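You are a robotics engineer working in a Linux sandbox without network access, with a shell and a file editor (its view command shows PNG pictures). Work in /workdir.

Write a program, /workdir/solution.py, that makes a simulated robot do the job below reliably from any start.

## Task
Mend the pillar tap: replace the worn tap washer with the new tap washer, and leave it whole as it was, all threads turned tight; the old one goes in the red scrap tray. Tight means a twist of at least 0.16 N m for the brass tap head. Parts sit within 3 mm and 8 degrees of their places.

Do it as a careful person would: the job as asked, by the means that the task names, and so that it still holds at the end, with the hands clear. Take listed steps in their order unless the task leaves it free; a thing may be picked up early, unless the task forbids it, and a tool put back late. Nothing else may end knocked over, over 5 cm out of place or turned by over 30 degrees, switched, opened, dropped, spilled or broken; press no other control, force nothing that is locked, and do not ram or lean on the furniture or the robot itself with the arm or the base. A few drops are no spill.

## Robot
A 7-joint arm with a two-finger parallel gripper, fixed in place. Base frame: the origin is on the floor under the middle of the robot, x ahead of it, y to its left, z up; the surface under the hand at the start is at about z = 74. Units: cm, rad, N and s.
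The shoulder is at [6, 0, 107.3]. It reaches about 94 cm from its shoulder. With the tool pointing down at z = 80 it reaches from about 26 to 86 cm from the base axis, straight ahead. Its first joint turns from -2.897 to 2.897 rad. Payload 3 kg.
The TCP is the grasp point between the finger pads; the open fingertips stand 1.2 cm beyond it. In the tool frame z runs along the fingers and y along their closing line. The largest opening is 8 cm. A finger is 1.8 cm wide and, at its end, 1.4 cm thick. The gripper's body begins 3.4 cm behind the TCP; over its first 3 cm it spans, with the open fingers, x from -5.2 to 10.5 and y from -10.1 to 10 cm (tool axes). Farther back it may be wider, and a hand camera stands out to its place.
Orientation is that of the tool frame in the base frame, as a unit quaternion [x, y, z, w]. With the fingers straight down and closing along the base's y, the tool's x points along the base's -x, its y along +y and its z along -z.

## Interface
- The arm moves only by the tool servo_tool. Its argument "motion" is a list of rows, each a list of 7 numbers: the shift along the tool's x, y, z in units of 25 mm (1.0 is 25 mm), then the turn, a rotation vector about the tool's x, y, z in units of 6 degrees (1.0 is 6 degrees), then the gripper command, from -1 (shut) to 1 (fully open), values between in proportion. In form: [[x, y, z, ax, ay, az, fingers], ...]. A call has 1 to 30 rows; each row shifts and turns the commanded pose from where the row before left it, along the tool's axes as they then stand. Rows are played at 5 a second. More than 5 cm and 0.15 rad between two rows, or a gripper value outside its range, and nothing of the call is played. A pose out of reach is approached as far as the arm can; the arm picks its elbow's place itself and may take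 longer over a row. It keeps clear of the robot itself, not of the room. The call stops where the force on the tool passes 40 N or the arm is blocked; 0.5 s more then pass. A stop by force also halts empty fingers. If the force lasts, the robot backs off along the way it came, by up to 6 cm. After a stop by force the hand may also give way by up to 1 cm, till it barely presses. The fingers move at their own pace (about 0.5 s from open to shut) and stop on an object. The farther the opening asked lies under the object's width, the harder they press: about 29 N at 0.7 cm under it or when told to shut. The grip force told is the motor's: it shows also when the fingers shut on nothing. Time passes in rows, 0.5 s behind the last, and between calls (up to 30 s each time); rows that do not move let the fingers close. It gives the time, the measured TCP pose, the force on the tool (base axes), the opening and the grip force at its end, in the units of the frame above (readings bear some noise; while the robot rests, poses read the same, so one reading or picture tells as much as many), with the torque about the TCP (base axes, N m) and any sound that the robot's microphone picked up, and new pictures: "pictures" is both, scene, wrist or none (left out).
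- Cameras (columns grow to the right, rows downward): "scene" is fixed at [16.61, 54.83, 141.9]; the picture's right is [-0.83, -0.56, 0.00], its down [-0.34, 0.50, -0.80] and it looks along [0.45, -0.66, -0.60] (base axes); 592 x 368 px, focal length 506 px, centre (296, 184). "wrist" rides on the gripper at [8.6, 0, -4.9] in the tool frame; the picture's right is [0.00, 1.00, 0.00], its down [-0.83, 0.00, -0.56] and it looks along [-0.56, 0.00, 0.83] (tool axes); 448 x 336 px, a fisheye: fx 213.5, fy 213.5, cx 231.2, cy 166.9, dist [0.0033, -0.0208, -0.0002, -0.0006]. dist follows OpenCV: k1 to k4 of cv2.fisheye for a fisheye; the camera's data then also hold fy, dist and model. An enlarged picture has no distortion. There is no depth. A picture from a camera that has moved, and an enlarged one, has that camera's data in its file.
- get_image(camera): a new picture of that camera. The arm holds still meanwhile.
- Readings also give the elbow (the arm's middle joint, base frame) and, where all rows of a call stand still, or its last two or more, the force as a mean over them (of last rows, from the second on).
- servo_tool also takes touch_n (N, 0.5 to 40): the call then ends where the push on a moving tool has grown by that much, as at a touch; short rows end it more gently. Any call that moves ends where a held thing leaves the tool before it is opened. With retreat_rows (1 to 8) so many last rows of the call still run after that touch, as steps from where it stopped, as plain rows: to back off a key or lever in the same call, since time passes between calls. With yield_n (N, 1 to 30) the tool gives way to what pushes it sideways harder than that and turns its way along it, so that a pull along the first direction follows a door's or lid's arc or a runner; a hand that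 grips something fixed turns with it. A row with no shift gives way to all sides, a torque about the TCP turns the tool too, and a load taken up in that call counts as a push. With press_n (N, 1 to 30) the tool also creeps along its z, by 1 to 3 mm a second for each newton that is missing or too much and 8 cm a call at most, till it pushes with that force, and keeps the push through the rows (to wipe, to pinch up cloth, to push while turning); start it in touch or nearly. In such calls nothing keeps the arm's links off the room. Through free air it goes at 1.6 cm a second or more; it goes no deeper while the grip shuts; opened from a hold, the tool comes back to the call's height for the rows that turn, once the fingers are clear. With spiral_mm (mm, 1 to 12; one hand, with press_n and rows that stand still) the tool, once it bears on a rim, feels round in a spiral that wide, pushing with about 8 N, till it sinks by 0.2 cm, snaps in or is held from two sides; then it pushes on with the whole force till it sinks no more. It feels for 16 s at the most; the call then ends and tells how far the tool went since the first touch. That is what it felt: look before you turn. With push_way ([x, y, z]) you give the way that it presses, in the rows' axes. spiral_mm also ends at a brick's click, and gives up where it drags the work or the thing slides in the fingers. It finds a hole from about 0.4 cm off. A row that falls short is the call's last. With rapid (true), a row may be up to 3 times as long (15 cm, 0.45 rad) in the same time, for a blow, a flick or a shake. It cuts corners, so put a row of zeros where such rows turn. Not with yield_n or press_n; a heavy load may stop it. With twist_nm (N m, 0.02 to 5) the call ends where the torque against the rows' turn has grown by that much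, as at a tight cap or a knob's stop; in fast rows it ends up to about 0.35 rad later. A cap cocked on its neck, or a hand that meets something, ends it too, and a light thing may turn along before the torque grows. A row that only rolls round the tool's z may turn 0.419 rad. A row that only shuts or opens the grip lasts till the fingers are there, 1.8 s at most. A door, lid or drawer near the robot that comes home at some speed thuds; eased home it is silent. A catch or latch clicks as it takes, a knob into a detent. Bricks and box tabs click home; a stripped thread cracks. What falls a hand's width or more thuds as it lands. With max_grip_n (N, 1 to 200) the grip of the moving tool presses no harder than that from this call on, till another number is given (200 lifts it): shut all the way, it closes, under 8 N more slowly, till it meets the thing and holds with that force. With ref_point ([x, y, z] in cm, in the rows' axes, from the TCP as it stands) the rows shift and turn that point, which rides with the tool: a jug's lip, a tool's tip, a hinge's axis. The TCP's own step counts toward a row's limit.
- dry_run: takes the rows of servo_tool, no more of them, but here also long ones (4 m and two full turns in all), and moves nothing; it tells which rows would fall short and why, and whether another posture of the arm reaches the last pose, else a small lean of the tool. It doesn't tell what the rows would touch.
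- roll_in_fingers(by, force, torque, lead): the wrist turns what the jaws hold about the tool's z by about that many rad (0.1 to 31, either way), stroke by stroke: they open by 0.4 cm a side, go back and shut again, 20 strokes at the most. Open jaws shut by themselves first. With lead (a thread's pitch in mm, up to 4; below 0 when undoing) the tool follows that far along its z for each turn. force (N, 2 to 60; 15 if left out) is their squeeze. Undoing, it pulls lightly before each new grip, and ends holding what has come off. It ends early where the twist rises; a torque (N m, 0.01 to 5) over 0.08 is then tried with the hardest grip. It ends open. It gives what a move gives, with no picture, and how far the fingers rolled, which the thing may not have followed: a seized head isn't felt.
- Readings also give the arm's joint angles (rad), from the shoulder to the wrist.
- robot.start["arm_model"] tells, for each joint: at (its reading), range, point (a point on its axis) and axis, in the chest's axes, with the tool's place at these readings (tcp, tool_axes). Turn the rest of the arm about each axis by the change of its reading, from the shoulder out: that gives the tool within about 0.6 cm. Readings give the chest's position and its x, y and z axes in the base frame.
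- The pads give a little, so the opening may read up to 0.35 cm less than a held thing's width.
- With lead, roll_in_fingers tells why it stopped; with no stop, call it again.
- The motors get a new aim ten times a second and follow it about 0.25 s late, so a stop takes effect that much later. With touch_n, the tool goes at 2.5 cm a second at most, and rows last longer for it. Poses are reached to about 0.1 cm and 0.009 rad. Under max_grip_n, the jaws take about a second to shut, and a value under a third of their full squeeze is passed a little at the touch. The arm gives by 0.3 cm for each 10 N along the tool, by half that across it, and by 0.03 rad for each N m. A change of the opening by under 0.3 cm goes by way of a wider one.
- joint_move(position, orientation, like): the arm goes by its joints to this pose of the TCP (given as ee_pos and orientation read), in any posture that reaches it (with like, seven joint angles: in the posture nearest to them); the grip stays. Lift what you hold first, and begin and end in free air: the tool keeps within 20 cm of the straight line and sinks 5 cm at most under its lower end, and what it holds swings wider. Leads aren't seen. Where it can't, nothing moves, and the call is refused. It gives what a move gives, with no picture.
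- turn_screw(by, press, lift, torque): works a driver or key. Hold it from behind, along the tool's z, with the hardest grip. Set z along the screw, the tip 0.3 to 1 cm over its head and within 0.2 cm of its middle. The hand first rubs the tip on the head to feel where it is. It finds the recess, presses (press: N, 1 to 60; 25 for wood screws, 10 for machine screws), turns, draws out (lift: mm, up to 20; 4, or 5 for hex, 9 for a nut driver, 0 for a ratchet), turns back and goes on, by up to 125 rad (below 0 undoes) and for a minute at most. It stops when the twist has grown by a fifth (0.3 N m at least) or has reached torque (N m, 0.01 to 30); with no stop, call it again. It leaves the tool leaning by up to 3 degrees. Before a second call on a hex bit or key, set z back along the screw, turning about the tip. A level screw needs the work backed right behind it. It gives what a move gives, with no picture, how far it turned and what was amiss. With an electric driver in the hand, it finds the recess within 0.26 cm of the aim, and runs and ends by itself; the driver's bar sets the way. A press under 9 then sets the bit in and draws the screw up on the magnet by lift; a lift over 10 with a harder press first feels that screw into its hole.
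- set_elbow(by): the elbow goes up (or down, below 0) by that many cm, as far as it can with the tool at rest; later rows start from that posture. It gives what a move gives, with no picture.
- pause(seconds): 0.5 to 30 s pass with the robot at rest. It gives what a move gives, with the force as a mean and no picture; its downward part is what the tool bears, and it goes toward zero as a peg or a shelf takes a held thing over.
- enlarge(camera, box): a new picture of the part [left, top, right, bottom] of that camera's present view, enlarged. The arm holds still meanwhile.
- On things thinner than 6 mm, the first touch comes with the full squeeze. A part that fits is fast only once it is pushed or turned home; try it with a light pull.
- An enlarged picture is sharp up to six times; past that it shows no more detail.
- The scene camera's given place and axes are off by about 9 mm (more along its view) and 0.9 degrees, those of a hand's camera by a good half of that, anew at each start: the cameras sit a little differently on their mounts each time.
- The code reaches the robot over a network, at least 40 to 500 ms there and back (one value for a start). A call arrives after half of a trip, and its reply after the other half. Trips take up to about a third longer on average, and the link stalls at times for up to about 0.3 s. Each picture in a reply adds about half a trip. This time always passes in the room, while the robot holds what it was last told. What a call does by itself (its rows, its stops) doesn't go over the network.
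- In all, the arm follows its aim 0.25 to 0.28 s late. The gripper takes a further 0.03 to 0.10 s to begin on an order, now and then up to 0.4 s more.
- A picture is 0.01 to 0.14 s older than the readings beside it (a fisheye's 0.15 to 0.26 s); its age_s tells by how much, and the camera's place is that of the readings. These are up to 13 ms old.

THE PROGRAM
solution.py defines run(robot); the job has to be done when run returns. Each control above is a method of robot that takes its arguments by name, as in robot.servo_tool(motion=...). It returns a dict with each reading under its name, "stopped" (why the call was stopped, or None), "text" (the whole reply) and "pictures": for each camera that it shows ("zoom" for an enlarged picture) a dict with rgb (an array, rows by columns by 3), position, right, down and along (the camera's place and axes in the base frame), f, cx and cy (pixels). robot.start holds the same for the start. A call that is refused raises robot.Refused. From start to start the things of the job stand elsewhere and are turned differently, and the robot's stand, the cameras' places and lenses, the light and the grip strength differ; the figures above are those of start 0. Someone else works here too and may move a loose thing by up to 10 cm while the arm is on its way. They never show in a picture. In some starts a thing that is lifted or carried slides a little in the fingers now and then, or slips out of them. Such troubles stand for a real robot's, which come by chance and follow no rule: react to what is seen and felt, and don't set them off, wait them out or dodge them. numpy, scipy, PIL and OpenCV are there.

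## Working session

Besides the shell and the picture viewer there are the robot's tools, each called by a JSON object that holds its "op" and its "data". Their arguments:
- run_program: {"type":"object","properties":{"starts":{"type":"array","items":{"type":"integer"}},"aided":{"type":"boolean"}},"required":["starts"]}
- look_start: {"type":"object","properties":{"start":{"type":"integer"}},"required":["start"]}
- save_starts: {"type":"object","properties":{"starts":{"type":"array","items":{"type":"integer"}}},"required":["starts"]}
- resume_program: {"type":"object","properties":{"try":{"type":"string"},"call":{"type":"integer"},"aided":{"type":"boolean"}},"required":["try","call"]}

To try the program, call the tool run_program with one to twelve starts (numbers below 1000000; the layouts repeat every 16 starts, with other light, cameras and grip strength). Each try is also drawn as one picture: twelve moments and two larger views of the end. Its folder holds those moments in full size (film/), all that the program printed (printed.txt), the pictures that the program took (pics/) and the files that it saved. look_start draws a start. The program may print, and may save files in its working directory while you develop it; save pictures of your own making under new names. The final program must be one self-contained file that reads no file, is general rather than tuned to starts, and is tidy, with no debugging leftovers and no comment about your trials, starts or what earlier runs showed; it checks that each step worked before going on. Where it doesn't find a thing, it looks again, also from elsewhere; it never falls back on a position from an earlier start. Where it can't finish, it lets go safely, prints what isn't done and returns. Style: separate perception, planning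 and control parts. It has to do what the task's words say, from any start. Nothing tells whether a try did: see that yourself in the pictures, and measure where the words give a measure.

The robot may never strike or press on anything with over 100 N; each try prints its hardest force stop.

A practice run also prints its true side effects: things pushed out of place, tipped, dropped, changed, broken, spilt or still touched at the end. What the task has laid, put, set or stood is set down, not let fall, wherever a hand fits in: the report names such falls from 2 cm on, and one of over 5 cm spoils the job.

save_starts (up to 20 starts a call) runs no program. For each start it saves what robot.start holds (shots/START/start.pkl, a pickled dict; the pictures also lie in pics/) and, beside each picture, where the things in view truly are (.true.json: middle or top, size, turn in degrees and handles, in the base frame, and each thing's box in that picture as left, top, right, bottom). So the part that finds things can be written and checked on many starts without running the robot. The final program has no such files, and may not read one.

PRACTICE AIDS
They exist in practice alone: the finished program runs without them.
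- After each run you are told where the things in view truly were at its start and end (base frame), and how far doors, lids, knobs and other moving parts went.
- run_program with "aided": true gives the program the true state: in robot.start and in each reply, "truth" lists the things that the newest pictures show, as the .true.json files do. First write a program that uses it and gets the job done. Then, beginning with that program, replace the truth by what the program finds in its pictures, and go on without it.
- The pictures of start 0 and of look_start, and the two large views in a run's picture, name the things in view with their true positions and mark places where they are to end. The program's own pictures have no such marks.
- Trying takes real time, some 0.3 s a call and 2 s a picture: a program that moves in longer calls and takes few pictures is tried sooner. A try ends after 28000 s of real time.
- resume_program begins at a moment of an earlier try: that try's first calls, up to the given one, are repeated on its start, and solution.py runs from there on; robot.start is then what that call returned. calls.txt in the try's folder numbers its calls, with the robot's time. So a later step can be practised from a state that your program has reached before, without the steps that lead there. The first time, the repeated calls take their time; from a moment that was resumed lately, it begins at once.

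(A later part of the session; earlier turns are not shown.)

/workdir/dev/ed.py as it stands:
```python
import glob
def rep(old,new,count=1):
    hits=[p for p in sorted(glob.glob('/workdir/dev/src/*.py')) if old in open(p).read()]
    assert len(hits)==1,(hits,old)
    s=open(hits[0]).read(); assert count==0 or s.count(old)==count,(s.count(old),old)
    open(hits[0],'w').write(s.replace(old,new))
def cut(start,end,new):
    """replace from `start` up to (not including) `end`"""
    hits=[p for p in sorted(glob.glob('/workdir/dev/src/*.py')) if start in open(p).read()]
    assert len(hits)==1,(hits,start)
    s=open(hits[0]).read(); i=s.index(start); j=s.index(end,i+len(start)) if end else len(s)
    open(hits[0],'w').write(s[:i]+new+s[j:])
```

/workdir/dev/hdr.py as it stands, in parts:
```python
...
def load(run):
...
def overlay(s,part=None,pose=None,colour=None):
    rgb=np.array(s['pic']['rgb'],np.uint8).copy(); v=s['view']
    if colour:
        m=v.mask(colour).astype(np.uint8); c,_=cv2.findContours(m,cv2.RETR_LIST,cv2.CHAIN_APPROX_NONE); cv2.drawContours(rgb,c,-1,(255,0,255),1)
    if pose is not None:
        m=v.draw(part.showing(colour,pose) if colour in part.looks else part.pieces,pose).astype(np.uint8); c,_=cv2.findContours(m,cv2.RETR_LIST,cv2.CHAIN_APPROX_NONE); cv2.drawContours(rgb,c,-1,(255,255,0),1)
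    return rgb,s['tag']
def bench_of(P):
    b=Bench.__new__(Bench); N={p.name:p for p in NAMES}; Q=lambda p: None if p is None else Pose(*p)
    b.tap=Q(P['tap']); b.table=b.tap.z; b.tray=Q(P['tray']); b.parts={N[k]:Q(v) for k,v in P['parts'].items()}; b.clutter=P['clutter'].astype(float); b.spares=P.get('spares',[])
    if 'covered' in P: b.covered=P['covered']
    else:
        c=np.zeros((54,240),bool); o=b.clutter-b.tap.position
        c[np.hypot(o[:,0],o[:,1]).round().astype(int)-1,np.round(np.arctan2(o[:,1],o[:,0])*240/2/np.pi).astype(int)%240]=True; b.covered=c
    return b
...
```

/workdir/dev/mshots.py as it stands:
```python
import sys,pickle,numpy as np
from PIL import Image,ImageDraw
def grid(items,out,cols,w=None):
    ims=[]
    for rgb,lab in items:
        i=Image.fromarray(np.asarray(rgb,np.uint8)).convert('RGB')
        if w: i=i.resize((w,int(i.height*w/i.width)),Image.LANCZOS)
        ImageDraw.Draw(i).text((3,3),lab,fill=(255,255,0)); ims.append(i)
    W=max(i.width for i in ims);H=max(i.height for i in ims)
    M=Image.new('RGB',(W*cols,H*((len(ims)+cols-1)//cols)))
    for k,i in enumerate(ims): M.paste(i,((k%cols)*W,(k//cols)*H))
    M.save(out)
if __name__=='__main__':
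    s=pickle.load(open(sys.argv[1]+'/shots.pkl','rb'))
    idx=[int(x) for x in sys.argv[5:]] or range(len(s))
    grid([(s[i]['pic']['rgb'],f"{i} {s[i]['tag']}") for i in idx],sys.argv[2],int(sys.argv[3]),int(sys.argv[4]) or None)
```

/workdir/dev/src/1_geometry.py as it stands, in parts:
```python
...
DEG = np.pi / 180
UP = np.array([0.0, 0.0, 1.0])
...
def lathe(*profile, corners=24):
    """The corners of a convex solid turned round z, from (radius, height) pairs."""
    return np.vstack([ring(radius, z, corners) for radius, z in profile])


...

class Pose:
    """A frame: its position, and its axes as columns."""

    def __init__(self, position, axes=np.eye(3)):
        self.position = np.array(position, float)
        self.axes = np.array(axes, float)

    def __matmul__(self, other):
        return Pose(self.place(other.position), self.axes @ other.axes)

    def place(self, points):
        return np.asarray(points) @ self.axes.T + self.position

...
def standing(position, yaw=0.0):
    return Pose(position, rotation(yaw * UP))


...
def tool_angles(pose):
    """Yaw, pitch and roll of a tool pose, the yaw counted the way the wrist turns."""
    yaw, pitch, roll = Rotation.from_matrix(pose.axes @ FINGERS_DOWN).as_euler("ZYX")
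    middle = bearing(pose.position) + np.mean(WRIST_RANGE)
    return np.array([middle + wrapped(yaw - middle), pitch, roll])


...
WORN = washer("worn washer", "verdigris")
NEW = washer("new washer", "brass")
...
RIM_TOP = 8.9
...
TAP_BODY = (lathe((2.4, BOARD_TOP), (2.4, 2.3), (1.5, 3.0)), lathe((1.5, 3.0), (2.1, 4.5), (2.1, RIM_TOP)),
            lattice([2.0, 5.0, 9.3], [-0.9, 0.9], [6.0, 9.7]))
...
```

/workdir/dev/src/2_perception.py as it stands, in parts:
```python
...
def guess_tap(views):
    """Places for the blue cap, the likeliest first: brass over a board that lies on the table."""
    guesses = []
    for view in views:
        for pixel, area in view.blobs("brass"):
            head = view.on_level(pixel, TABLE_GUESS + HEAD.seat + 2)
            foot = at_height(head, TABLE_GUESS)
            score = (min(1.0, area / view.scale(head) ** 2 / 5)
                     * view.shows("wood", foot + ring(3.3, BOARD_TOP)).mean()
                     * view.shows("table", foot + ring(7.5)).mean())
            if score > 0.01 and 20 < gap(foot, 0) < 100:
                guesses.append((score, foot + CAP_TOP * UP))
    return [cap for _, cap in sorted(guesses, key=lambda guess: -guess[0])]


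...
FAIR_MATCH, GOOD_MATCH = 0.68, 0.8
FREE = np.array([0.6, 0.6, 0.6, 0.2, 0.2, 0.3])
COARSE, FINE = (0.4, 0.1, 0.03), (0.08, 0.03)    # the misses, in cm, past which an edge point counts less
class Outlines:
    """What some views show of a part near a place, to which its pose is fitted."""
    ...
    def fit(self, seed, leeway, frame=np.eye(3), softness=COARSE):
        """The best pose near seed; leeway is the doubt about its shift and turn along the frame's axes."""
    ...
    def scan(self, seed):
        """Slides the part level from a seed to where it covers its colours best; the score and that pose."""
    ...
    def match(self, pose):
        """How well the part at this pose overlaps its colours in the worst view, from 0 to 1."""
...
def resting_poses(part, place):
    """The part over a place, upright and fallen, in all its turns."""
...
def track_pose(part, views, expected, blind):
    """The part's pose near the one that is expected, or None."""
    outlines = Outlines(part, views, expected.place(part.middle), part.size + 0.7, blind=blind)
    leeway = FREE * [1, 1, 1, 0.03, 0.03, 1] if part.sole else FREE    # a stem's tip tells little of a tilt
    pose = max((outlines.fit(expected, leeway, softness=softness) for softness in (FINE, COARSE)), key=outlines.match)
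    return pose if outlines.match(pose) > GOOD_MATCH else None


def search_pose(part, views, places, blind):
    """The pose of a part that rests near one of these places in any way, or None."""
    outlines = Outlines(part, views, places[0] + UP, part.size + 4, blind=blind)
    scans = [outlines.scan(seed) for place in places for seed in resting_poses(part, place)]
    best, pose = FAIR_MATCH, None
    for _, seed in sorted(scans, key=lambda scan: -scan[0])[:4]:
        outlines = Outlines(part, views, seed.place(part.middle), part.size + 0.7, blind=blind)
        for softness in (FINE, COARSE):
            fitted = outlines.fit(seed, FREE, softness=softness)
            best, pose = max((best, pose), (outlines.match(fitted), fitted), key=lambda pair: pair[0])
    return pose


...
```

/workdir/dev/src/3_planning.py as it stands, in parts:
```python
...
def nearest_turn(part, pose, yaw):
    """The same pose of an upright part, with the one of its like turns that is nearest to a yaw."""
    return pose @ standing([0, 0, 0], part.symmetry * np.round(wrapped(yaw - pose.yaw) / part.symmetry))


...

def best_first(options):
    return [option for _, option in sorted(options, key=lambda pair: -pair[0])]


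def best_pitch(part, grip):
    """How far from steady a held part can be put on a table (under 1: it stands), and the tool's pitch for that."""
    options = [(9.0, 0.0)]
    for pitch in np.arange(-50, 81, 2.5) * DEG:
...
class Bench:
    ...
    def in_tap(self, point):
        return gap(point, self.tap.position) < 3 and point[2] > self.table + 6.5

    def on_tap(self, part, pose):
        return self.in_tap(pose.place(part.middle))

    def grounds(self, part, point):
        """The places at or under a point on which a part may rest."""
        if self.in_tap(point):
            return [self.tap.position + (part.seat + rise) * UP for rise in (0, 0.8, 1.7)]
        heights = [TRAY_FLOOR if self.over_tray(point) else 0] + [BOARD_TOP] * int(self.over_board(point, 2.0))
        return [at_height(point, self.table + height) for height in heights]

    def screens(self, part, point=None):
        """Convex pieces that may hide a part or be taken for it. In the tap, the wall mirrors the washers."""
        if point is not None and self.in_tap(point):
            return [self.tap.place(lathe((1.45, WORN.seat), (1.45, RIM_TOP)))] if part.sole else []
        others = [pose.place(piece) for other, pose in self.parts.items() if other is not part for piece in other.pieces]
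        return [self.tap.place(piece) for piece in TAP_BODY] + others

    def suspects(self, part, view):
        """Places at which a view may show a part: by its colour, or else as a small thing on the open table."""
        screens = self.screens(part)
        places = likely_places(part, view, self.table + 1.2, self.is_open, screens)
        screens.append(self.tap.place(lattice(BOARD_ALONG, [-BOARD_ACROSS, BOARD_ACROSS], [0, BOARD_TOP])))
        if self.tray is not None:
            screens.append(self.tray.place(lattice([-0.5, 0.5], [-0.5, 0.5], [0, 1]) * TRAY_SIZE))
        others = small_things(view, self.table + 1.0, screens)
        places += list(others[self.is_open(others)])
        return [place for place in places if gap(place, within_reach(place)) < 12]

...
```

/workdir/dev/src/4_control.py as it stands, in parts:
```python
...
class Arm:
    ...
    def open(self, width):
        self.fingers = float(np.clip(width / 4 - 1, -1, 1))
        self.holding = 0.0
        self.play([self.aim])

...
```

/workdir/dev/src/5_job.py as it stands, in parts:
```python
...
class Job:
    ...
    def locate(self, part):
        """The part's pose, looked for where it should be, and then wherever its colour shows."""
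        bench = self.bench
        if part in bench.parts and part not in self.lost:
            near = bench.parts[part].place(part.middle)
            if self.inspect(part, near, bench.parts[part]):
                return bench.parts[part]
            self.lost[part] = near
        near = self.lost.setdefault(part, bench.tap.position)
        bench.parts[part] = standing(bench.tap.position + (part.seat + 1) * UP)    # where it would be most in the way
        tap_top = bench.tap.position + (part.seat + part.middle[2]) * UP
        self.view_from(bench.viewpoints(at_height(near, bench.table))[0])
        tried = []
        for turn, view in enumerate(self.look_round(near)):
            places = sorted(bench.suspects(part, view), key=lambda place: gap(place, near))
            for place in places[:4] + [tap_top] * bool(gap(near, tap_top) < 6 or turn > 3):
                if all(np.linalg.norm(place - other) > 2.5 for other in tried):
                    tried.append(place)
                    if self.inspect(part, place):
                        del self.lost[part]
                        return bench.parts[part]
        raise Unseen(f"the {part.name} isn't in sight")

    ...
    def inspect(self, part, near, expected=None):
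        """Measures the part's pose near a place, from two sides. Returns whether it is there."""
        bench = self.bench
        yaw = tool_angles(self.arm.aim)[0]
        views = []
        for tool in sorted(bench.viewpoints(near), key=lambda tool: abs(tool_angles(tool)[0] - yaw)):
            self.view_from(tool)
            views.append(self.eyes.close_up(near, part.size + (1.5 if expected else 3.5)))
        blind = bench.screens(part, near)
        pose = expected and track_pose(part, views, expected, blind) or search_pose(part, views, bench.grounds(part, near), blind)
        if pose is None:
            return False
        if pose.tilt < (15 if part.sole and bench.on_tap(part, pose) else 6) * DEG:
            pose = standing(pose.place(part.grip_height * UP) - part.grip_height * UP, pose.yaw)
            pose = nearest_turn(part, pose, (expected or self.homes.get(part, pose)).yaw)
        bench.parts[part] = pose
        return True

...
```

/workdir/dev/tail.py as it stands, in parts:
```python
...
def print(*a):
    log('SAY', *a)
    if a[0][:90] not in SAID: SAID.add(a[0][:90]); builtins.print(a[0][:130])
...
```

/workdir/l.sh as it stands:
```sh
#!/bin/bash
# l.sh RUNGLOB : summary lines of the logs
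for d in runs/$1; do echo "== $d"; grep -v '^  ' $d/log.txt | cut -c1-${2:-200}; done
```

{"op": "run_program", "data": {"starts": [28,29,30,31,32,33,34,35,36,37,38,39], "aided": true}}

```text
start 28: the program ran to its end; ended at 572 s after 437 calls; force stops 0; side effects: none; picture: runs/030_start28/film.png
truly, at the start (base frame, cm): new tap washer middle [49.5, 66.8, 75.7], turned 49.0 degrees; brass tap head middle [51.5, 57.1, 85.1], turned -45.0 degrees; cross handle middle [51.5, 57.1, 88.2], turned -45.0 degrees; scrap tray top [64.0, 42.4, 74.4], turned -31.0 degrees
truly, at the end (base frame, cm): brass tap head middle [51.5, 57.1, 85.1], turned -46.0 degrees; cross handle middle [51.5, 57.1, 88.2], turned -45.0 degrees; worn tap washer middle [63.9, 42.4, 76.1], turned -12.0 degrees; scrap tray top [64.1, 42.5, 74.4], turned -31.0 degrees; red scrap tray middle [64.1, 42.5, 74.9], turned -31.0 degrees; trap body middle [76.2, 34.5, 77.6], turned 45.0 degrees; red seal middle [68.8, 25.7, 74.6], turned -45.0 degrees; tap leaflet middle [65.0, 72.4, 87.3], turned -44.0 degrees; trap bottom middle [83.3, 26.7, 76.6], turned -45.0 degrees; black sealing ring middle [76.2, 19.7, 75.2], turned -45.0 degrees; seal rest middle [76.2, 19.7, 74.5], turned -45.0 degrees
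The tap is mended.

start 29: the program ran to its end; ended at 643 s after 412 calls; force stops 0; side effects: none; picture: runs/030_start29/film.png
truly, at the start (base frame, cm): new tap washer middle [43.8, 53.2, 75.7], turned -37.0 degrees; brass tap head middle [44.4, 64.2, 85.1], turned -45.0 degrees; cross handle middle [44.4, 64.2, 88.2], turned -45.0 degrees; scrap tray top [49.7, 44.7, 74.4], turned -62.0 degrees; red scrap tray middle [49.7, 44.7, 74.9], turned -62.0 degrees
truly, at the end (base frame, cm): brass tap head middle [44.4, 64.2, 85.1], turned -43.0 degrees; cross handle middle [44.4, 64.2, 88.2], turned -45.0 degrees; worn tap washer middle [49.8, 44.8, 76.1], turned -60.0 degrees; scrap tray top [49.8, 44.8, 74.4], turned -62.0 degrees; red scrap tray middle [49.8, 44.8, 74.9], turned -62.0 degrees; trap body middle [69.1, 41.5, 77.6], turned 45.0 degrees; red seal middle [61.7, 32.7, 74.6], turned -45.0 degrees; black sealing ring middle [69.2, 26.7, 75.2], turned -45.0 degrees; seal rest middle [69.2, 26.7, 74.5], turned -45.0 degrees; trap bottom middle [76.2, 33.8, 76.6], turned -45.0 degrees; tap leaflet middle [57.6, 81.2, 87.3], turned -33.0 degrees
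The tap is mended.

start 30: the program ran to its end; ended at 735 s after 526 calls; force stops 0; side effects: none; picture: runs/030_start30/film.png
truly, at the start (base frame, cm): new tap washer middle [30.6, 48.6, 75.7], turned -93.0 degrees; brass tap head middle [47.9, 53.6, 85.1], turned -45.0 degrees; cross handle middle [47.9, 53.6, 88.2], turned -45.0 degrees; scrap tray top [55.2, 37.4, 74.4], turned -80.0 degrees; red seal middle [65.3, 22.1, 74.6], turned -45.0 degrees; black sealing ring middle [72.7, 16.1, 75.2], turned -45.0 degrees; seal rest middle [72.7, 16.1, 74.5], turned -45.0 degrees
truly, at the end (base frame, cm): new tap washer middle [47.9, 53.5, 82.9], turned -112.0 degrees; brass tap head middle [38.8, 64.6, 75.4], turned 11.0 degrees; cross handle middle [40.2, 39.6, 75.0], turned -60.0 degrees; worn tap washer middle [55.3, 37.6, 76.1], turned -42.0 degrees; scrap tray top [55.2, 37.4, 74.4], turned -80.0 degrees; tap leaflet middle [57.4, 75.9, 87.3], turned -45.0 degrees
While trying to screw the head in tight: the part slipped out of the fingers
While trying to screw the head in tight: the new washer isn't in sight
Not done: screw the head in tight; push the handle on; see that the worn washer is still in the tray

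start 31: the program ran to its end; ended at 585 s after 450 calls; force stops 0; side effects: none; picture: runs/030_start31/film.png
truly, at the start (base frame, cm): new tap washer middle [41.9, 67.2, 75.7], turned -18.0 degrees; brass tap head middle [47.9, 53.6, 85.1], turned -45.0 degrees; cross handle middle [47.9, 53.6, 88.2], turned -45.0 degrees; scrap tray top [63.0, 45.6, 74.4], turned -35.0 degrees
truly, at the end (base frame, cm): brass tap head middle [47.9, 53.6, 85.1], turned -164.0 degrees; cross handle middle [47.9, 53.6, 88.2], turned -45.0 degrees; worn tap washer middle [62.9, 45.6, 76.1], turned -86.0 degrees; scrap tray top [63.1, 45.6, 74.4], turned -35.0 degrees; tap leaflet middle [72.2, 61.9, 87.3], turned -45.0 degrees; red scrap tray middle [63.1, 45.6, 74.9], turned -35.0 degrees; trap body middle [72.6, 30.9, 77.6], turned 45.0 degrees; red seal middle [65.3, 22.1, 74.6], turned -45.0 degrees; trap bottom middle [79.8, 23.2, 76.6], turned -45.0 degrees; black sealing ring middle [72.7, 16.1, 75.2], turned -45.0 degrees; seal rest middle [72.7, 16.1, 74.5], turned -45.0 degrees
While trying to screw the head in tight: the tap head has moved
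The tap is mended.

start 32: the program ran to its end; ended at 601 s after 434 calls; force stops 0; side effects: none; picture: runs/030_start32/film.png
truly, at the start (base frame, cm): new tap washer middle [49.8, 14.9, 75.7], turned 68.0 degrees; brass tap head middle [66.8, 9.0, 85.1], turned -90.0 degrees; cross handle middle [66.8, 9.0, 88.2], turned -90.0 degrees; scrap tray top [53.3, 2.9, 74.4], turned -118.0 degrees; red scrap tray middle [53.3, 2.9, 74.9], turned -118.0 degrees
truly, at the end (base frame, cm): brass tap head middle [66.8, 9.0, 85.1], turned -90.0 degrees; cross handle middle [66.8, 9.0, 88.2], turned -91.0 degrees; worn tap washer middle [53.3, 2.9, 76.1], turned -91.0 degrees; scrap tray top [53.3, 2.9, 74.4], turned -118.0 degrees; red scrap tray middle [53.3, 2.9, 74.9], turned -118.0 degrees; trap body middle [68.2, -24.5, 77.6], turned 0.0 degrees; red seal middle [56.8, -25.5, 74.6], turned -90.0 degrees; tap leaflet middle [88.3, 1.7, 87.3], turned -78.0 degrees
While trying to take the head out: the part slipped out of the fingers
The tap is mended.

start 33: the program ran to its end; ended at 552 s after 416 calls; force stops 0; side effects: none; picture: runs/030_start33/film.png
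truly, at the start (base frame, cm): new tap washer middle [62.8, 23.5, 75.7], turned -51.0 degrees; brass tap head middle [66.8, 14.0, 85.1], turned -90.0 degrees; cross handle middle [66.8, 14.0, 88.2], turned -90.0 degrees; scrap tray top [61.9, -5.3, 74.4], turned -117.0 degrees
truly, at the end (base frame, cm): brass tap head middle [66.8, 14.0, 85.1], turned -89.0 degrees; cross handle middle [66.8, 14.0, 88.2], turned -90.0 degrees; worn tap washer middle [62.0, -5.2, 76.1], turned -91.0 degrees; scrap tray top [61.9, -5.3, 74.4], turned -117.0 degrees; red scrap tray middle [61.9, -5.3, 74.9], turned -117.0 degrees; trap body middle [68.2, -19.5, 77.6], turned 0.0 degrees; red seal middle [56.8, -20.5, 74.6], turned -90.0 degrees; tap leaflet middle [86.8, 4.2, 87.3], turned -86.0 degrees; black sealing ring middle [57.8, -30.0, 75.2], turned -90.0 degrees; trap bottom middle [67.8, -30.0, 76.6], turned -90.0 degrees; seal rest middle [57.8, -30.0, 74.5], turned -90.0 degrees
The tap is mended.

start 34: the program ran to its end; ended at 638 s after 496 calls; force stops 0; side effects: none; picture: runs/030_start34/film.png
truly, at the start (base frame, cm): new tap washer middle [33.6, 54.4, 75.7], turned -133.0 degrees; brass tap head middle [51.5, 50.1, 85.1], turned -45.0 degrees; cross handle middle [51.5, 50.1, 88.2], turned -45.0 degrees; scrap tray top [57.6, 33.7, 74.4], turned -53.0 degrees; red scrap tray middle [57.6, 33.7, 74.9], turned -53.0 degrees; red seal middle [68.8, 18.6, 74.6], turned -45.0 degrees; trap body middle [76.2, 27.4, 77.6], turned 45.0 degrees; black sealing ring middle [76.2, 12.6, 75.2], turned -45.0 degrees; seal rest middle [76.2, 12.6, 74.5], turned -45.0 degrees
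truly, at the end (base frame, cm): brass tap head middle [51.5, 50.1, 85.1], turned -165.0 degrees; cross handle middle [51.5, 50.1, 88.2], turned 135.0 degrees; worn tap washer middle [57.5, 33.6, 76.1], turned -60.0 degrees; scrap tray top [57.7, 33.7, 74.4], turned -53.0 degrees; red scrap tray middle [57.7, 33.7, 74.9], turned -53.0 degrees; trap body middle [76.2, 27.4, 77.6], turned 45.0 degrees; red seal middle [68.8, 18.6, 74.6], turned -45.0 degrees; black sealing ring middle [76.2, 12.6, 75.2], turned -45.0 degrees; seal rest middle [76.2, 12.6, 74.5], turned -45.0 degrees; trap bottom middle [83.3, 19.7, 76.6], turned -45.0 degrees
While trying to take the handle off: the part slipped out of the fingers
The tap is mended.

start 35: the program ran to its end; ended at 551 s after 418 calls; force stops 0; side effects: none; picture: runs/030_start35/film.png
truly, at the start (base frame, cm): new tap washer middle [45.3, 54.3, 75.7], turned 79.0 degrees; brass tap head middle [58.5, 57.1, 85.1], turned -45.0 degrees; cross handle middle [58.5, 57.1, 88.2], turned -45.0 degrees; scrap tray top [53.7, 37.7, 74.4], turned -59.0 degrees
truly, at the end (base frame, cm): brass tap head middle [58.5, 57.1, 85.1], turned -46.0 degrees; cross handle middle [58.5, 57.1, 88.2], turned -45.0 degrees; worn tap washer middle [53.6, 37.6, 76.1], turned -56.0 degrees; scrap tray top [53.7, 37.7, 74.4], turned -59.0 degrees; red scrap tray middle [53.7, 37.7, 74.9], turned -59.0 degrees; red seal middle [75.9, 25.7, 74.6], turned -45.0 degrees; trap body middle [83.3, 34.5, 77.6], turned 45.0 degrees
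The tap is mended.

start 36: the program ran to its end; ended at 558 s after 415 calls; force stops 0; side effects: none; picture: runs/030_start36/film.png
truly, at the start (base frame, cm): new tap washer middle [45.9, 43.9, 75.7], turned -61.0 degrees; brass tap head middle [47.9, 53.6, 85.1], turned -45.0 degrees; cross handle middle [47.9, 53.6, 88.2], turned -45.0 degrees; scrap tray top [61.6, 43.3, 74.4], turned -49.0 degrees
truly, at the end (base frame, cm): brass tap head middle [47.9, 53.6, 85.1], turned -45.0 degrees; cross handle middle [47.9, 53.6, 88.2], turned -45.0 degrees; worn tap washer middle [61.5, 43.3, 76.1], turned 48.0 degrees; scrap tray top [61.7, 43.3, 74.4], turned -49.0 degrees; red scrap tray middle [61.7, 43.3, 74.9], turned -49.0 degrees; trap body middle [72.6, 30.9, 77.6], turned 45.0 degrees; red seal middle [65.3, 22.1, 74.6], turned -45.0 degrees; tap leaflet middle [57.9, 74.1, 87.3], turned -40.0 degrees; trap bottom middle [79.8, 23.2, 76.6], turned -45.0 degrees; black sealing ring middle [72.7, 16.1, 75.2], turned -45.0 degrees; seal rest middle [72.7, 16.1, 74.5], turned -45.0 degrees
The tap is mended.

start 37: the program ran to its end; ended at 544 s after 421 calls; force stops 0; side effects: none; picture: runs/030_start37/film.png
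truly, at the start (base frame, cm): new tap washer middle [77.5, 23.4, 75.7], turned -39.0 degrees; brass tap head middle [66.8, 34.0, 85.1], turned -90.0 degrees; cross handle middle [66.8, 34.0, 88.2], turned -90.0 degrees; scrap tray top [47.5, 28.6, 74.4], turned 103.0 degrees; black sealing ring middle [57.8, -10.0, 75.2], turned -90.0 degrees
truly, at the end (base frame, cm): brass tap head middle [66.8, 34.0, 85.1], turned -89.0 degrees; cross handle middle [66.8, 34.0, 88.1], turned -90.0 degrees; worn tap washer middle [47.4, 28.6, 76.1], turned -87.0 degrees; scrap tray top [47.5, 28.7, 74.4], turned 103.0 degrees; red scrap tray middle [47.5, 28.7, 74.9], turned 103.0 degrees; red seal middle [56.8, -0.5, 74.6], turned -90.0 degrees; trap body middle [68.2, 0.5, 77.6], turned 0.0 degrees
The tap is mended.

start 38: the program ran to its end; ended at 742 s after 437 calls; force stops 0; side effects: none; picture: runs/030_start38/film.png
truly, at the start (base frame, cm): new tap washer middle [38.4, 61.8, 75.7], turned -128.0 degrees; brass tap head middle [47.9, 67.7, 85.1], turned -45.0 degrees; cross handle middle [47.9, 67.7, 88.2], turned -45.0 degrees; scrap tray top [44.2, 47.5, 74.4], turned -23.0 degrees; red scrap tray middle [44.2, 47.5, 74.9], turned -23.0 degrees
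truly, at the end (base frame, cm): brass tap head middle [47.9, 67.7, 85.1], turned -45.0 degrees; cross handle middle [47.9, 67.7, 88.2], turned -45.0 degrees; worn tap washer middle [44.3, 47.5, 76.1], turned -52.0 degrees; scrap tray top [44.3, 47.5, 74.4], turned -23.0 degrees; red scrap tray middle [44.3, 47.5, 74.9], turned -23.0 degrees; red seal middle [65.3, 36.3, 74.6], turned -45.0 degrees; trap body middle [72.6, 45.1, 77.6], turned 45.0 degrees
While trying to push the handle on: the handle has moved
The tap is mended.

start 39: the program ran to its end; ended at 1030 s after 703 calls; force stops 0; side effects: none; picture: runs/030_start39/film.png
truly, at the start (base frame, cm): new tap washer middle [53.0, 17.7, 75.7], turned -16.0 degrees; brass tap head middle [66.8, 9.0, 85.1], turned -90.0 degrees; cross handle middle [66.8, 9.0, 88.2], turned -90.0 degrees; scrap tray top [49.8, 1.2, 74.4], turned -117.0 degrees; red scrap tray middle [49.8, 1.2, 74.9], turned -117.0 degrees
truly, at the end (base frame, cm): brass tap head middle [66.8, 9.0, 85.1], turned -31.0 degrees; cross handle middle [66.8, 9.0, 88.2], turned 90.0 degrees; worn tap washer middle [49.7, 1.3, 76.1], turned -118.0 degrees; scrap tray top [49.8, 1.2, 74.4], turned -117.0 degrees; red scrap tray middle [49.8, 1.2, 74.9], turned -117.0 degrees; red seal middle [56.8, -25.5, 74.6], turned -90.0 degrees; trap body middle [68.2, -24.5, 77.6], turned 0.0 degrees
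While trying to take the head out: the part slipped out of the fingers
While trying to put the new washer in: the new washer has moved
While trying to put the new washer in: the new washer has shifted in the fingers
While trying to screw the head in tight: the part slipped out of the fingers
While trying to push the handle on: the part slipped out of the fingers
The tap is mended.
```

```bash
cd /workdir && bash l.sh 030_start30 190 | sed -n 14,70p
```

```text
ESTt worn washer at call 228 [55.31 37.62 74.41] err=[0.01 0.02 0.01] tilt=0.3/0 dyaw=1.1 match=0.92 0.3s
STEP put the new washer in POINT call=228 t=271.4
ESTt new washer at call 234 [30.67 48.62 74.07] err=[0.06 0.01 0.07] tilt=0.4/0 dyaw=1.3 match=0.96 0.3s
GRIP new washer at call 253 shift=[ 0.  -0.   0.2] swing=[ 0. -0.  0.] new err=[-0.02 -0.03  0.05] tilt=0.4/0 dyaw=0.5 old err=[-0.02 -0.03  0.26] tilt=0.4/0 dyaw=0.5 match=0.90 0.3s
ESTt new washer at call 270 [47.97 53.46 81.2 ] err=[ 0.06 -0.05  0.  ] tilt=0.2/0 dyaw=-7.0 match=0.98 0.2s
STEP screw the head in tight POINT call=270 t=344.1
ESTt tap head at call 277 [32.18 61.56 73.98] err=[ 0.08 -0.04 -0.02] tilt=0.1/0 dyaw=-1.4 match=0.98 0.5s
ESTt new washer at call 284 [47.98 53.46 81.2 ] err=[ 0.08 -0.04 -0.  ] tilt=0.1/0 dyaw=-5.1 match=0.97 0.3s
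SAY While trying to screw the head in tight: the part slipped out of the fingers
STEP screw the head in tight POINT call=300 t=380.9
ESTs tap head at call 310 [35.95 64.04 75.97] err=[ 0.11  0.02 -0.14] tilt=103.4/103 dyaw=22.7 match=0.95 4.0s
ESTt new washer at call 317 None  match=0.50 0.2s
ESTs new washer at call 317 None  match=0.07 3.0s
ESTs new washer at call 327 None  match=0.09 2.3s
ESTs new washer at call 360 None  match=0.00 0.9s
ESTs new washer at call 368 None  match=0.00 0.7s
ESTs new washer at call 374 None  match=0.00 0.6s
ESTs new washer at call 380 None  match=0.00 0.8s
SAY While trying to screw the head in tight: the new washer isn't in sight
STEP screw the head in tight POINT call=380 t=503.2
ESTt tap head at call 386 [35.89 64.03 76.  ] err=[ 0.06 -0.01 -0.08] tilt=102.7/103 dyaw=23.7 match=0.96 0.5s
ESTs new washer at call 396 None  match=0.00 0.6s
ESTs new washer at call 403 None  match=0.05 4.7s
ESTs new washer at call 436 None  match=0.00 1.1s
ESTs new washer at call 444 None  match=0.00 0.6s
ESTs new washer at call 450 None  match=0.00 0.6s
ESTs new washer at call 456 None  match=0.00 0.6s
SAY While trying to screw the head in tight: the new washer isn't in sight
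STEP screw the head in tight POINT call=456 t=621.4
ESTt tap head at call 462 [35.87 64.05 76.02] err=[ 0.04  0.01 -0.08] tilt=103.1/103 dyaw=19.3 match=0.94 0.5s
ESTs new washer at call 472 None  match=0.10 4.1s
ESTs new washer at call 505 None  match=0.00 1.1s
ESTs new washer at call 513 None  match=0.00 0.6s
ESTs new washer at call 519 None  match=0.00 0.5s
ESTs new washer at call 525 None  match=0.00 0.4s
SAY While trying to screw the head in tight: the new washer isn't in sight
STEP screw the head in tight POINT call=525 t=731.9
SAY Not done: screw the head in tight; push the handle on; see that the worn washer is still in the tray
```

```bash
cd /workdir && python - <<'E'
exec(open('dev/hdr.py').read())
for run,name in (('030_start31','brass tap head'),('030_start38','cross handle'),('028_start16','cross handle')):
    S=pickle.load(open(f'runs/{run}/shots.pkl','rb')); last=None
    for s in S:
        t=s['K'].get(name)
        if t and (last is None or np.abs(np.array(t['centre'])-last).max()>0.3): print(run,s['tag'],t['centre'],t['yaw'],t['tilt']); last=np.array(t['centre'])
E
```

```text
030_start31 1 wrist [47.9, 53.6, 85.1] -45.0 0
030_start31 163 zoom [30.0, 55.8, 84.2] -134.0 0
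030_start31 174 zoom [29.9, 55.7, 77.1] -134.0 0
030_start31 288 zoom [31.6, 49.8, 77.1] -137.0 0
030_start31 332 zoom [48.0, 53.7, 90.2] -164.0 0
030_start31 397 zoom [47.9, 53.6, 85.1] -164.0 0
030_start38 1 wrist [47.9, 67.7, 88.2] -45.0 0
030_start38 70 zoom [28.0, 55.6, 82.1] -56.0 0
030_start38 81 zoom [27.9, 55.6, 75.0] -56.0 0
030_start38 375 zoom [26.6, 61.5, 75.0] -57.0 0
030_start38 411 zoom [47.9, 67.6, 91.6] -45.0 1
030_start38 424 zoom [47.9, 67.7, 88.2] -45.0 0
028_start16 1 wrist [66.8, 9.0, 88.2] -90.0 0
028_start16 82 zoom [58.7, 24.9, 82.0] -97.0 0
028_start16 93 zoom [58.8, 25.0, 75.0] -97.0 0
028_start16 387 zoom [53.5, 26.7, 75.0] -100.0 0
028_start16 423 zoom [66.6, 9.2, 92.1] -90.0 0
028_start16 434 zoom [66.8, 9.0, 88.2] -90.0 0
```

```bash
cd /workdir && python - <<'E'
exec(open('dev/hdr.py').read())
S,P=load('030_start30'); b=bench_of(P)
ims=[]
for s in S:
    if s['call'] in range(278,328) and 'zoom' in s['tag']:
        rgb,t=overlay(s,NEW,standing(b.tap.position+NEW.seat*UP),'brass')
        ims.append((rgb,t)); print(s['tag'],s['tool'].position,(tool_angles(s['tool'])/DEG).round(), s['K'].get('new tap washer',{}).get('centre'))
import inspect; print(inspect.signature(grid))
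grid(ims,'/tmp/a.png',4,330)
E
```

```text
281 zoom [47.74 51.38 87.24] [78.  0. -0.] [47.9, 53.5, 82.9]
284 zoom [46.04 53.79 87.27] [-12.   0.  -0.] [47.9, 53.5, 82.9]
290 zoom [32.24 61.72 83.55] [77.  0. -0.] [47.9, 53.5, 82.9]
297 zoom [32.19 61.58 77.07] [76. -0. -0.] [47.9, 53.5, 82.9]
307 zoom [35.91 64.53 86.75] [-0. -0. -0.] [47.9, 53.5, 82.9]
310 zoom [37.92 62.51 86.98] [90.  0.  0.] [47.9, 53.5, 82.9]
314 zoom [46.71 52.09 87.28] [48. -0.  0.] [47.9, 53.5, 82.9]
317 zoom [49.52 52.23 87.44] [138.   0.   0.] [47.9, 53.5, 82.9]
324 zoom [46.05 54.18 89.31] [-12.   0.   0.] [47.9, 53.5, 82.9]
327 zoom [47.61 51.6  89.5 ] [78. -0. -0.] [47.9, 53.5, 82.9]
(items, out, cols, w=None)
```

View /tmp/a.png

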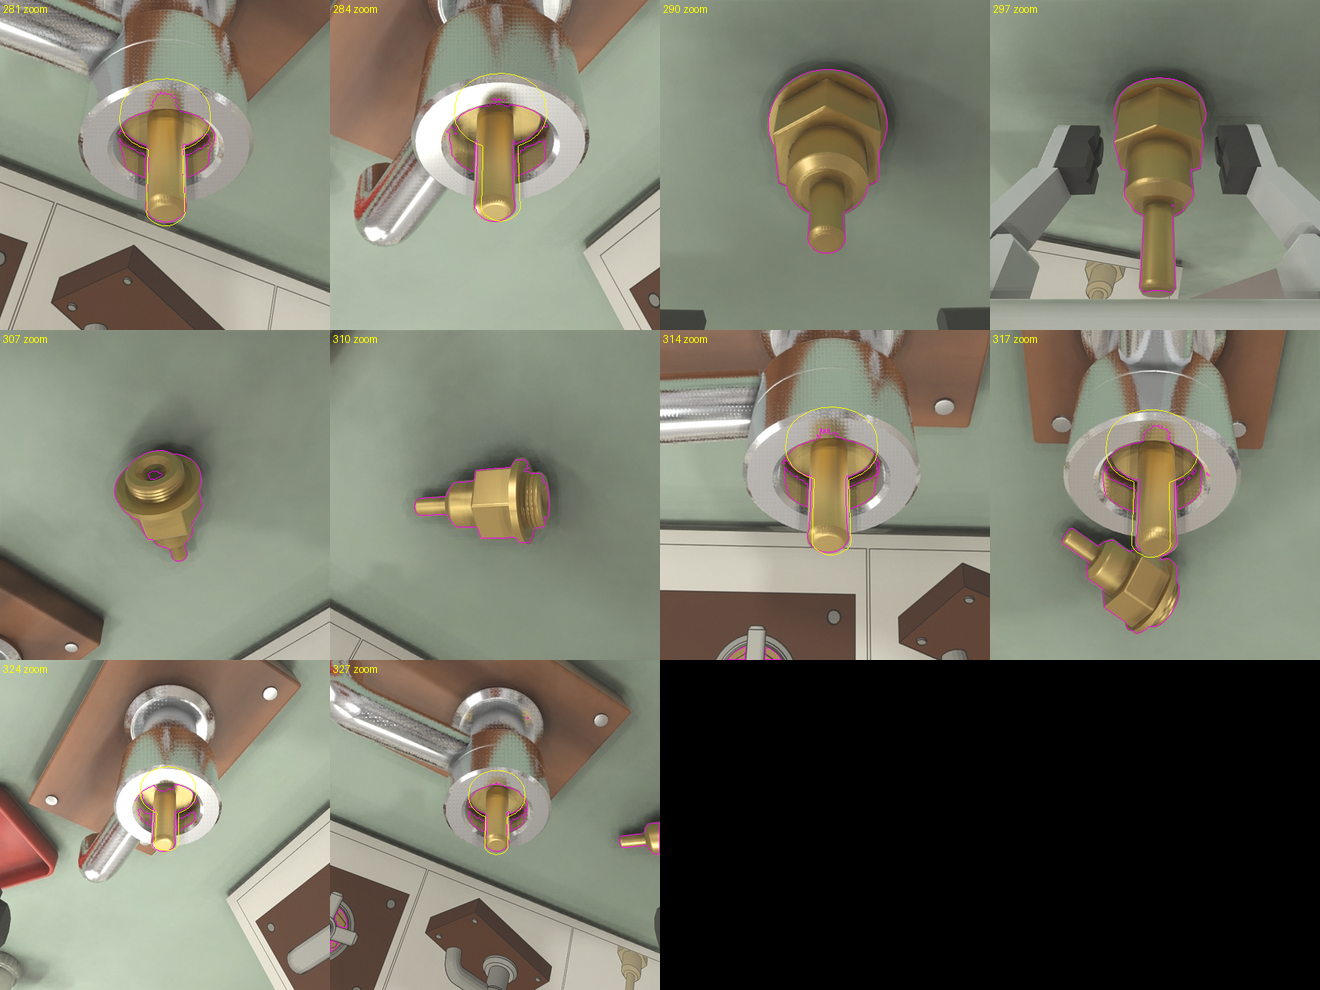

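```bash
cd /workdir && python - <<'E'
exec(open('dev/hdr.py').read())
S,P=load('030_start30'); b=bench_of(P)
V={s['call']:s['view'] for s in S}
near=b.tap.position+(NEW.seat+1.7)*UP
blind=b.screens(NEW,near)
for pair in ((324,327),(281,284),(314,317)):
    views=[V[c] for c in pair]
    o=Outlines(NEW,views,near,NEW.size+4,blind=blind)
    sc=sorted([o.scan(seed) for place in b.grounds(NEW,near) for seed in resting_poses(NEW,place)],key=lambda s:-s[0])
    print(pair,[(round(s,2),(p.position-b.tap.position).round(1).tolist(),round(p.tilt/DEG)) for s,p in sc[:5]],[(i,round(s,2),(p.position-b.tap.position).round(1).tolist()) for i,(s,p) in enumerate(sc) if p.tilt<0.1])
    p=track_pose(NEW,views,standing(b.tap.position+NEW.seat*UP),blind); print('track',p and p.position-b.tap.position)
E
```

```text
(324, 327) [(np.float64(0.33), [-2.4, -2.5, 10.2], 105), (np.float64(0.33), [-2.6, -2.9, 10.2], 105), (np.float64(0.33), [-3.3, -0.9, 10.2], 105), (np.float64(0.32), [2.1, -3.1, 8.5], 105), (np.float64(0.31), [-3.0, -1.0, 10.2], 105)] [(48, np.float64(0.16), [0.0, -0.2, 7.2]), (61, np.float64(0.13), [-0.4, -0.1, 8.0]), (64, np.float64(0.12), [-0.1, -0.1, 8.9])]
track [-0.01 -0.14  7.2 ]
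(281, 284) [(np.float64(0.34), [-3.4, -1.0, 10.2], 105), (np.float64(0.33), [-0.6, 0.1, 10.2], 105), (np.float64(0.32), [-1.8, -0.4, 10.2], 105), (np.float64(0.32), [-2.1, -0.9, 10.2], 105), (np.float64(0.32), [-0.0, -0.8, 10.2], 105)] [(35, np.float64(0.22), [0.0, -0.1, 7.2]), (45, np.float64(0.16), [0.0, -0.2, 8.0]), (61, np.float64(0.13), [-0.1, -0.1, 8.9])]
track [-0.03 -0.13  7.21]
(314, 317) [(np.float64(0.43), [-2.2, 1.6, 10.2], 105), (np.float64(0.42), [-2.0, 0.6, 10.2], 105), (np.float64(0.4), [-2.1, 0.3, 10.2], 105), (np.float64(0.4), [-2.2, 1.2, 10.2], 105), (np.float64(0.39), [-2.3, 2.0, 10.2], 105)] [(36, np.float64(0.25), [0.0, -0.1, 8.9]), (48, np.float64(0.19), [0.0, -0.2, 7.2]), (55, np.float64(0.17), [0.0, -0.1, 8.0])]
track None
```

```bash
cd /workdir && python - <<'E'
import sys; sys.path.insert(0,'dev')
from ed import *
rep('''    scans = [outlines.scan(seed) for place in places for seed in resting_poses(part, place)]
    best, pose = FAIR_MATCH, None
    for _, seed in sorted(scans, key=lambda scan: -scan[0])[:4]:
''','''    seeds = best_first([outlines.scan(seed) for place in places for seed in resting_poses(part, place)])
    upright = [seed for seed in seeds[4:] if seed.tilt < DEG]     # in the tap, these are half hidden and score low
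    best, pose = FAIR_MATCH, None
    for seed in seeds[:4] + upright[:2]:
''')
rep('''def best_first(options):
    return [option for _, option in sorted(options, key=lambda pair: -pair[0])]


''','')
rep('''class Pose:
''','''def best_first(options):
    """The options of some (score, option) pairs."""
    return [option for _, option in sorted(options, key=lambda pair: -pair[0])]


class Pose:
''')
rep('''    return [cap for _, cap in sorted(guesses, key=lambda guess: -guess[0])]''','''    return best_first(guesses)''')
cut('''        if point is not None and self.in_tap(point):
            return [self.tap.place(lathe((1.45''','''    def suspects(''','''        if point is not None and self.in_tap(point):
            fixed = [lathe((1.45, WORN.seat), (1.45, RIM_TOP))] if part.sole else []
            others = [other for other, pose in self.parts.items() if not self.on_tap(other, pose)]
        else:
            fixed, others = TAP_BODY, self.parts
        return [self.tap.place(piece) for piece in fixed] + [
            self.parts[other].place(piece) for other in others if other is not part for piece in other.pieces]

''')
# a part that has only been moved keeps the like turn that it had
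rep('''        bench.parts[part] = standing(bench.tap.position + (part.seat + 1) * UP)    # where it would be most in the way
''','''        yaw = (bench.parts.get(part) or self.homes.get(part) or bench.tap).yaw
        bench.parts[part] = standing(bench.tap.position + (part.seat + 1) * UP, yaw)    # most in the way there
''')
rep('''nearest_turn(part, pose, (expected or self.homes.get(part, pose)).yaw)''','''nearest_turn(part, pose, bench.parts[part].yaw)''')
E
python - <<'E'
exec(open('/workdir/dev/hdr.py').read())
S,P=load('030_start30'); b=bench_of(P)
print({k.name:(v.position.round(1),round(v.tilt/DEG)) for k,v in b.parts.items()})
V={s['call']:s['view'] for s in S}
near=b.tap.position+(NEW.seat+1.7)*UP
blind=b.screens(NEW,near)
import time
for pair in ((324,327),(281,284),(314,317)):
    views=[V[c] for c in pair]; t=time.time()
    p=search_pose(NEW,views,b.grounds(NEW,near),blind); print('search',p and (p.position-b.tap.position,p.tilt/DEG),time.time()-t)
    p=track_pose(NEW,views,standing(b.tap.position+NEW.seat*UP),blind); print('track',p and p.position-b.tap.position)
E
```

```text
{'handle': (array([40.2, 39.5, 74. ]), 0), 'worn washer': (array([55.3, 37.6, 74.4]), 0), 'new washer': (array([48. , 53.6, 82.2]), 0), 'tap head': (array([35.9, 64. , 76. ]), 103)}
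search None 4.5039567947387695
track [-0.01 -0.14  7.2 ]
search (array([ 0.08, -0.18,  7.21]), np.float64(2.214267300427227)) 4.208009958267212
track [-0.03 -0.13  7.21]
search (array([-0.07, -0.12,  7.23]), np.float64(0.8610275387320376)) 4.019915342330933
track [-0.03 -0.14  7.23]
```

```bash
cd /workdir && bash l.sh 030_start39 180 | grep -v "^CAL" | sed -n 4,90p
```

```text
GRIP handle at call 84 shift=[-0.    0.    0.09] swing=[-0.  0. -0.] new err=[ 0.   -0.01  0.02] tilt=0.1/0 dyaw=-0.1 old err=[ 0.   -0.01  0.11] tilt=0.1/0 dyaw=-0.1 match=0.70 0.
ESTt handle at call 98 [60.77 27.1  74.08] err=[-0.01 -0.    0.03] tilt=1.0/0 dyaw=-0.1 match=0.94 0.3s
STEP take the head out POINT call=98 t=118.8
ESTt tap head at call 105 [66.78  9.01 82.09] err=[-0.03  0.02  0.09] tilt=0.3/0 dyaw=-0.9 match=0.97 0.3s
SAY While trying to take the head out: the part slipped out of the fingers
STEP take the head out POINT call=177 t=249.4
ESTs tap head at call 188 [ 62.82 -10.18  76.33] err=[-0.04  0.07  0.04] tilt=106.6/103 dyaw=5.2 match=0.95 2.8s
STEP put the worn washer in the scrap tray POINT call=188 t=263.5
ESTt worn washer at call 195 [66.77  9.04 81.26] err=[-0.03  0.04  0.06] tilt=0.0/0 dyaw=4.1 match=0.95 0.2s
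GRIP worn washer at call 215 shift=[-0.    0.   -0.05] swing=[-0. -0.  0.] new err=[-0.06 -0.05  0.11] tilt=0.1/0 dyaw=4.3 old err=[-0.06 -0.05  0.06] tilt=0.1/0 dyaw=4.3 match=0.9
ESTt worn washer at call 229 [49.65  1.31 74.48] err=[-0.05  0.01  0.08] tilt=0.1/0 dyaw=-2.7 match=0.90 0.2s
STEP put the new washer in POINT call=229 t=327.0
ESTt new washer at call 235 [52.94 17.72 74.14] err=[-0.07  0.02  0.14] tilt=0.3/0 dyaw=3.2 match=0.96 0.3s
SAY While trying to put the new washer in: the new washer has moved
STEP put the new washer in POINT call=241 t=345.2
ESTt new washer at call 249 None  match=0.00 0.1s
ESTs new washer at call 249 None  match=0.00 0.6s
ESTs new washer at call 257 [46.95 16.1  74.09] err=[-0.06  0.    0.09] tilt=0.4/0 dyaw=-4.2 match=0.94 3.2s
GRIP new washer at call 278 shift=[-0.37  0.03  0.52] swing=[-0.01  1.2  -0.  ] new err=[ 0.43  0.06 -0.19] tilt=1.0/0 dyaw=-1.2 old err=[ 0.07 -0.02  0.33] tilt=0.3/0 dyaw=-1.2 ma
SAY While trying to put the new washer in: the new washer has shifted in the fingers
STEP put the new washer in POINT call=278 t=398.3
GRIP new washer at call 281 shift=[ 0. -0.  0.] swing=[ 0. -0. -0.] new err=[ 0.42  0.06 -0.21] tilt=1.0/0 dyaw=-1.2 old err=[ 0.42  0.06 -0.21] tilt=1.0/0 dyaw=-1.2 match=0.95 0.5
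GRIP new washer at call 288 shift=[-0.    0.   -0.07] swing=[-0. -0.  0.] new err=[ 0.26  0.27 -0.14] tilt=1.1/0 dyaw=-1.6 old err=[ 0.26  0.27 -0.21] tilt=1.1/0 dyaw=-1.6 match=0.
ESTt new washer at call 302 [50.38 18.79 74.12] err=[-0.02 -0.01  0.12] tilt=0.1/0 dyaw=-3.2 match=0.96 0.4s
GRIP new washer at call 325 shift=[ 0.   -0.    0.49] swing=[-0. -0. -0.] new err=[-0.   -0.03  0.12] tilt=0.4/0 dyaw=-1.0 old err=[-0.   -0.03  0.61] tilt=0.4/0 dyaw=-1.0 match=0.
ESTt new washer at call 338 [66.71  9.12 81.25] err=[-0.08  0.03  0.05] tilt=0.1/0 dyaw=-3.0 match=0.96 0.2s
STEP screw the head in tight POINT call=338 t=483.9
ESTt tap head at call 345 [ 62.86 -10.23  76.09] err=[-0.01  0.08 -0.04] tilt=103.6/103 dyaw=-2.0 match=0.94 0.6s
ESTt new washer at call 352 [66.72  9.1  81.27] err=[-0.08 -0.    0.07] tilt=0.0/0 dyaw=-4.9 match=0.95 0.2s
PINCH tap head at [-0.47  0.29  3.92] angles [ 50.27 -25.     0.  ] then [  2.01 -25.  ]
GRIP tap head at call 373 shift=[-0.04  0.   -0.08] swing=[ 0. -0.  0.] new err=[0.01 0.05 0.01] tilt=103.5/103 dyaw=-2.4 old err=[ 0.01  0.05 -0.08] tilt=103.5/103 dyaw=-2.4 match
ESTs tap head at call 389 [ 60.12 -15.87  76.01] err=[-0.06  0.1  -0.06] tilt=102.4/103 dyaw=14.9 match=0.93 4.0s
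PINCH tap head at [-0.26 -0.13  3.99] angles [78.24  0.    0.  ] then [2.01 0.  ]
GRIP tap head at call 413 shift=[-0.    0.   -0.11] swing=[ 0. -0.  0.] new err=[0.08 0.07 0.08] tilt=102.3/103 dyaw=14.4 old err=[ 0.08  0.07 -0.03] tilt=102.3/103 dyaw=14.4 match
ESTs tap head at call 429 [ 45.1  -17.5   76.13] err=[-0.07  0.13 -0.02] tilt=104.0/103 dyaw=10.1 match=0.94 6.0s
PINCH tap head at [-0.57 -0.28  4.19] angles [57.13 40.    0.  ] then [  0.83 -47.5 ]
GRIP tap head at call 453 shift=[-0.09 -0.   -0.08] swing=[ 0. -0. -0.] new err=[ 0.02 -0.01  0.13] tilt=16.9/16 dyaw=2.7 old err=[ 0.02 -0.01  0.01] tilt=16.9/16 dyaw=2.7 match=0.
ESTs tap head at call 469 [ 46.2  -15.71  74.06] err=[-0.02 -0.    0.06] tilt=0.4/0 dyaw=2.0 match=0.97 3.8s
SAY While trying to screw the head in tight: the part slipped out of the fingers
STEP screw the head in tight POINT call=489 t=707.0
ESTs tap head at call 499 [ 46.31 -15.74  74.06] err=[-0.01  0.07  0.06] tilt=0.3/0 dyaw=0.8 match=0.97 3.2s
ESTt new washer at call 506 [66.72  9.1  81.25] err=[-0.08  0.    0.05] tilt=0.0/0 dyaw=-3.2 match=0.98 0.2s
GRIP tap head at call 526 shift=[-0.    0.    0.07] swing=[ 0. -0. -0.] new err=[-0.03  0.06  0.  ] tilt=0.1/0 dyaw=0.3 old err=[-0.03  0.06  0.07] tilt=0.1/0 dyaw=0.3 match=0.95 1
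ESTt tap head at call 598 [66.77  9.02 82.08] err=[-0.04  0.02  0.08] tilt=0.2/0 dyaw=-1.0 match=0.97 0.5s
STEP push the handle on POINT call=598 t=882.5
ESTt handle at call 605 [60.78 27.11 74.07] err=[-0.01  0.    0.02] tilt=1.0/0 dyaw=-0.2 match=0.94 0.4s
SAY While trying to push the handle on: the part slipped out of the fingers
STEP push the handle on POINT call=619 t=911.7
ESTs handle at call 630 [60.56 26.81 74.11] err=[-0.02  0.02  0.06] tilt=1.6/0 dyaw=-0.2 match=0.89 3.0s
SAY While trying to push the handle on: the part slipped out of the fingers
STEP push the handle on POINT call=646 t=947.9
ESTs handle at call 656 [61.65 32.37 74.08] err=[-0.03 -0.03  0.03] tilt=1.3/0 dyaw=0.0 match=0.89 2.8s
GRIP handle at call 677 shift=[-0.    0.    0.02] swing=[ 0.  0. -0.] new err=[-0.01  0.05  0.02] tilt=0.1/0 dyaw=-0.1 old err=[-0.01  0.05  0.04] tilt=0.1/0 dyaw=-0.1 match=0.79 0
ESTt handle at call 693 [66.7   8.97 87.27] err=[-0.06  0.    0.02] tilt=3.1/0 dyaw=-1.3 match=0.88 0.4s
STEP see that the worn washer is still in the tray POINT call=693 t=1015.3
ESTt worn washer at call 700 [49.63  1.29 74.47] err=[-0.07 -0.01  0.07] tilt=0.0/0 dyaw=-1.8 match=0.89 0.3s
STEP see that the worn washer is still in the tray POINT call=702 t=1027.1
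SAY The tap is mended.
```

```bash
cd /workdir && python - <<'E'
exec(open('/workdir/dev/hdr.py').read())
S,P=load('030_start30'); b=bench_of(P)
V={s['call']:s['view'] for s in S}
near=b.tap.position+(NEW.seat+1.7)*UP
blind=b.screens(NEW,near); part=NEW
views=[V[c] for c in (324,327)]; places=b.grounds(NEW,near)
o = Outlines(part, views, places[0] + UP, part.size + 4, blind=blind)
seeds = best_first([o.scan(seed) for place in places for seed in resting_poses(part, place)])
for seed in [s for s in seeds if s.tilt<DEG]:
    o = Outlines(part, views, seed.place(part.middle), part.size + 0.7, blind=blind)
    for soft in (FINE,COARSE):
        for lee in (FREE,FREE*[1,1,1,.03,.03,1]):
            f=o.fit(seed,lee,softness=soft); print(seed.position-b.tap.position,f.position-b.tap.position,round(f.tilt/DEG),round(o.match(f),2),round(o.match(seed),2))
E
```

```text
[ 0.   -0.25  7.2 ] [ 0.47 -0.65  7.28] 13 0.47 0.68
[ 0.   -0.25  7.2 ] [-0.01 -0.14  7.2 ] 0 0.87 0.68
[ 0.   -0.25  7.2 ] [ 0.45 -0.62  7.27] 13 0.51 0.68
[ 0.   -0.25  7.2 ] [-0.01 -0.14  7.2 ] 0 0.84 0.68
[-0.38 -0.12  8.  ] [ 0.45 -0.66  7.28] 13 0.49 0.14
[-0.38 -0.12  8.  ] [-0.   -0.14  7.2 ] 0 0.86 0.14
[-0.38 -0.12  8.  ] [ 0.46 -0.64  7.28] 13 0.49 0.14
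[-0.38 -0.12  8.  ] [-0.01 -0.14  7.2 ] 0 0.85 0.14
[-0.12 -0.12  8.9 ] [-0.13 -0.04  8.92] 2 0.11 0.11
[-0.12 -0.12  8.9 ] [-0.05 -0.11  8.77] 0 0.13 0.11
[-0.12 -0.12  8.9 ] [-0.14 -0.09  8.87] 3 0.11 0.11
[-0.12 -0.12  8.9 ] [-0.1  -0.09  8.9 ] 0 0.11 0.11
```

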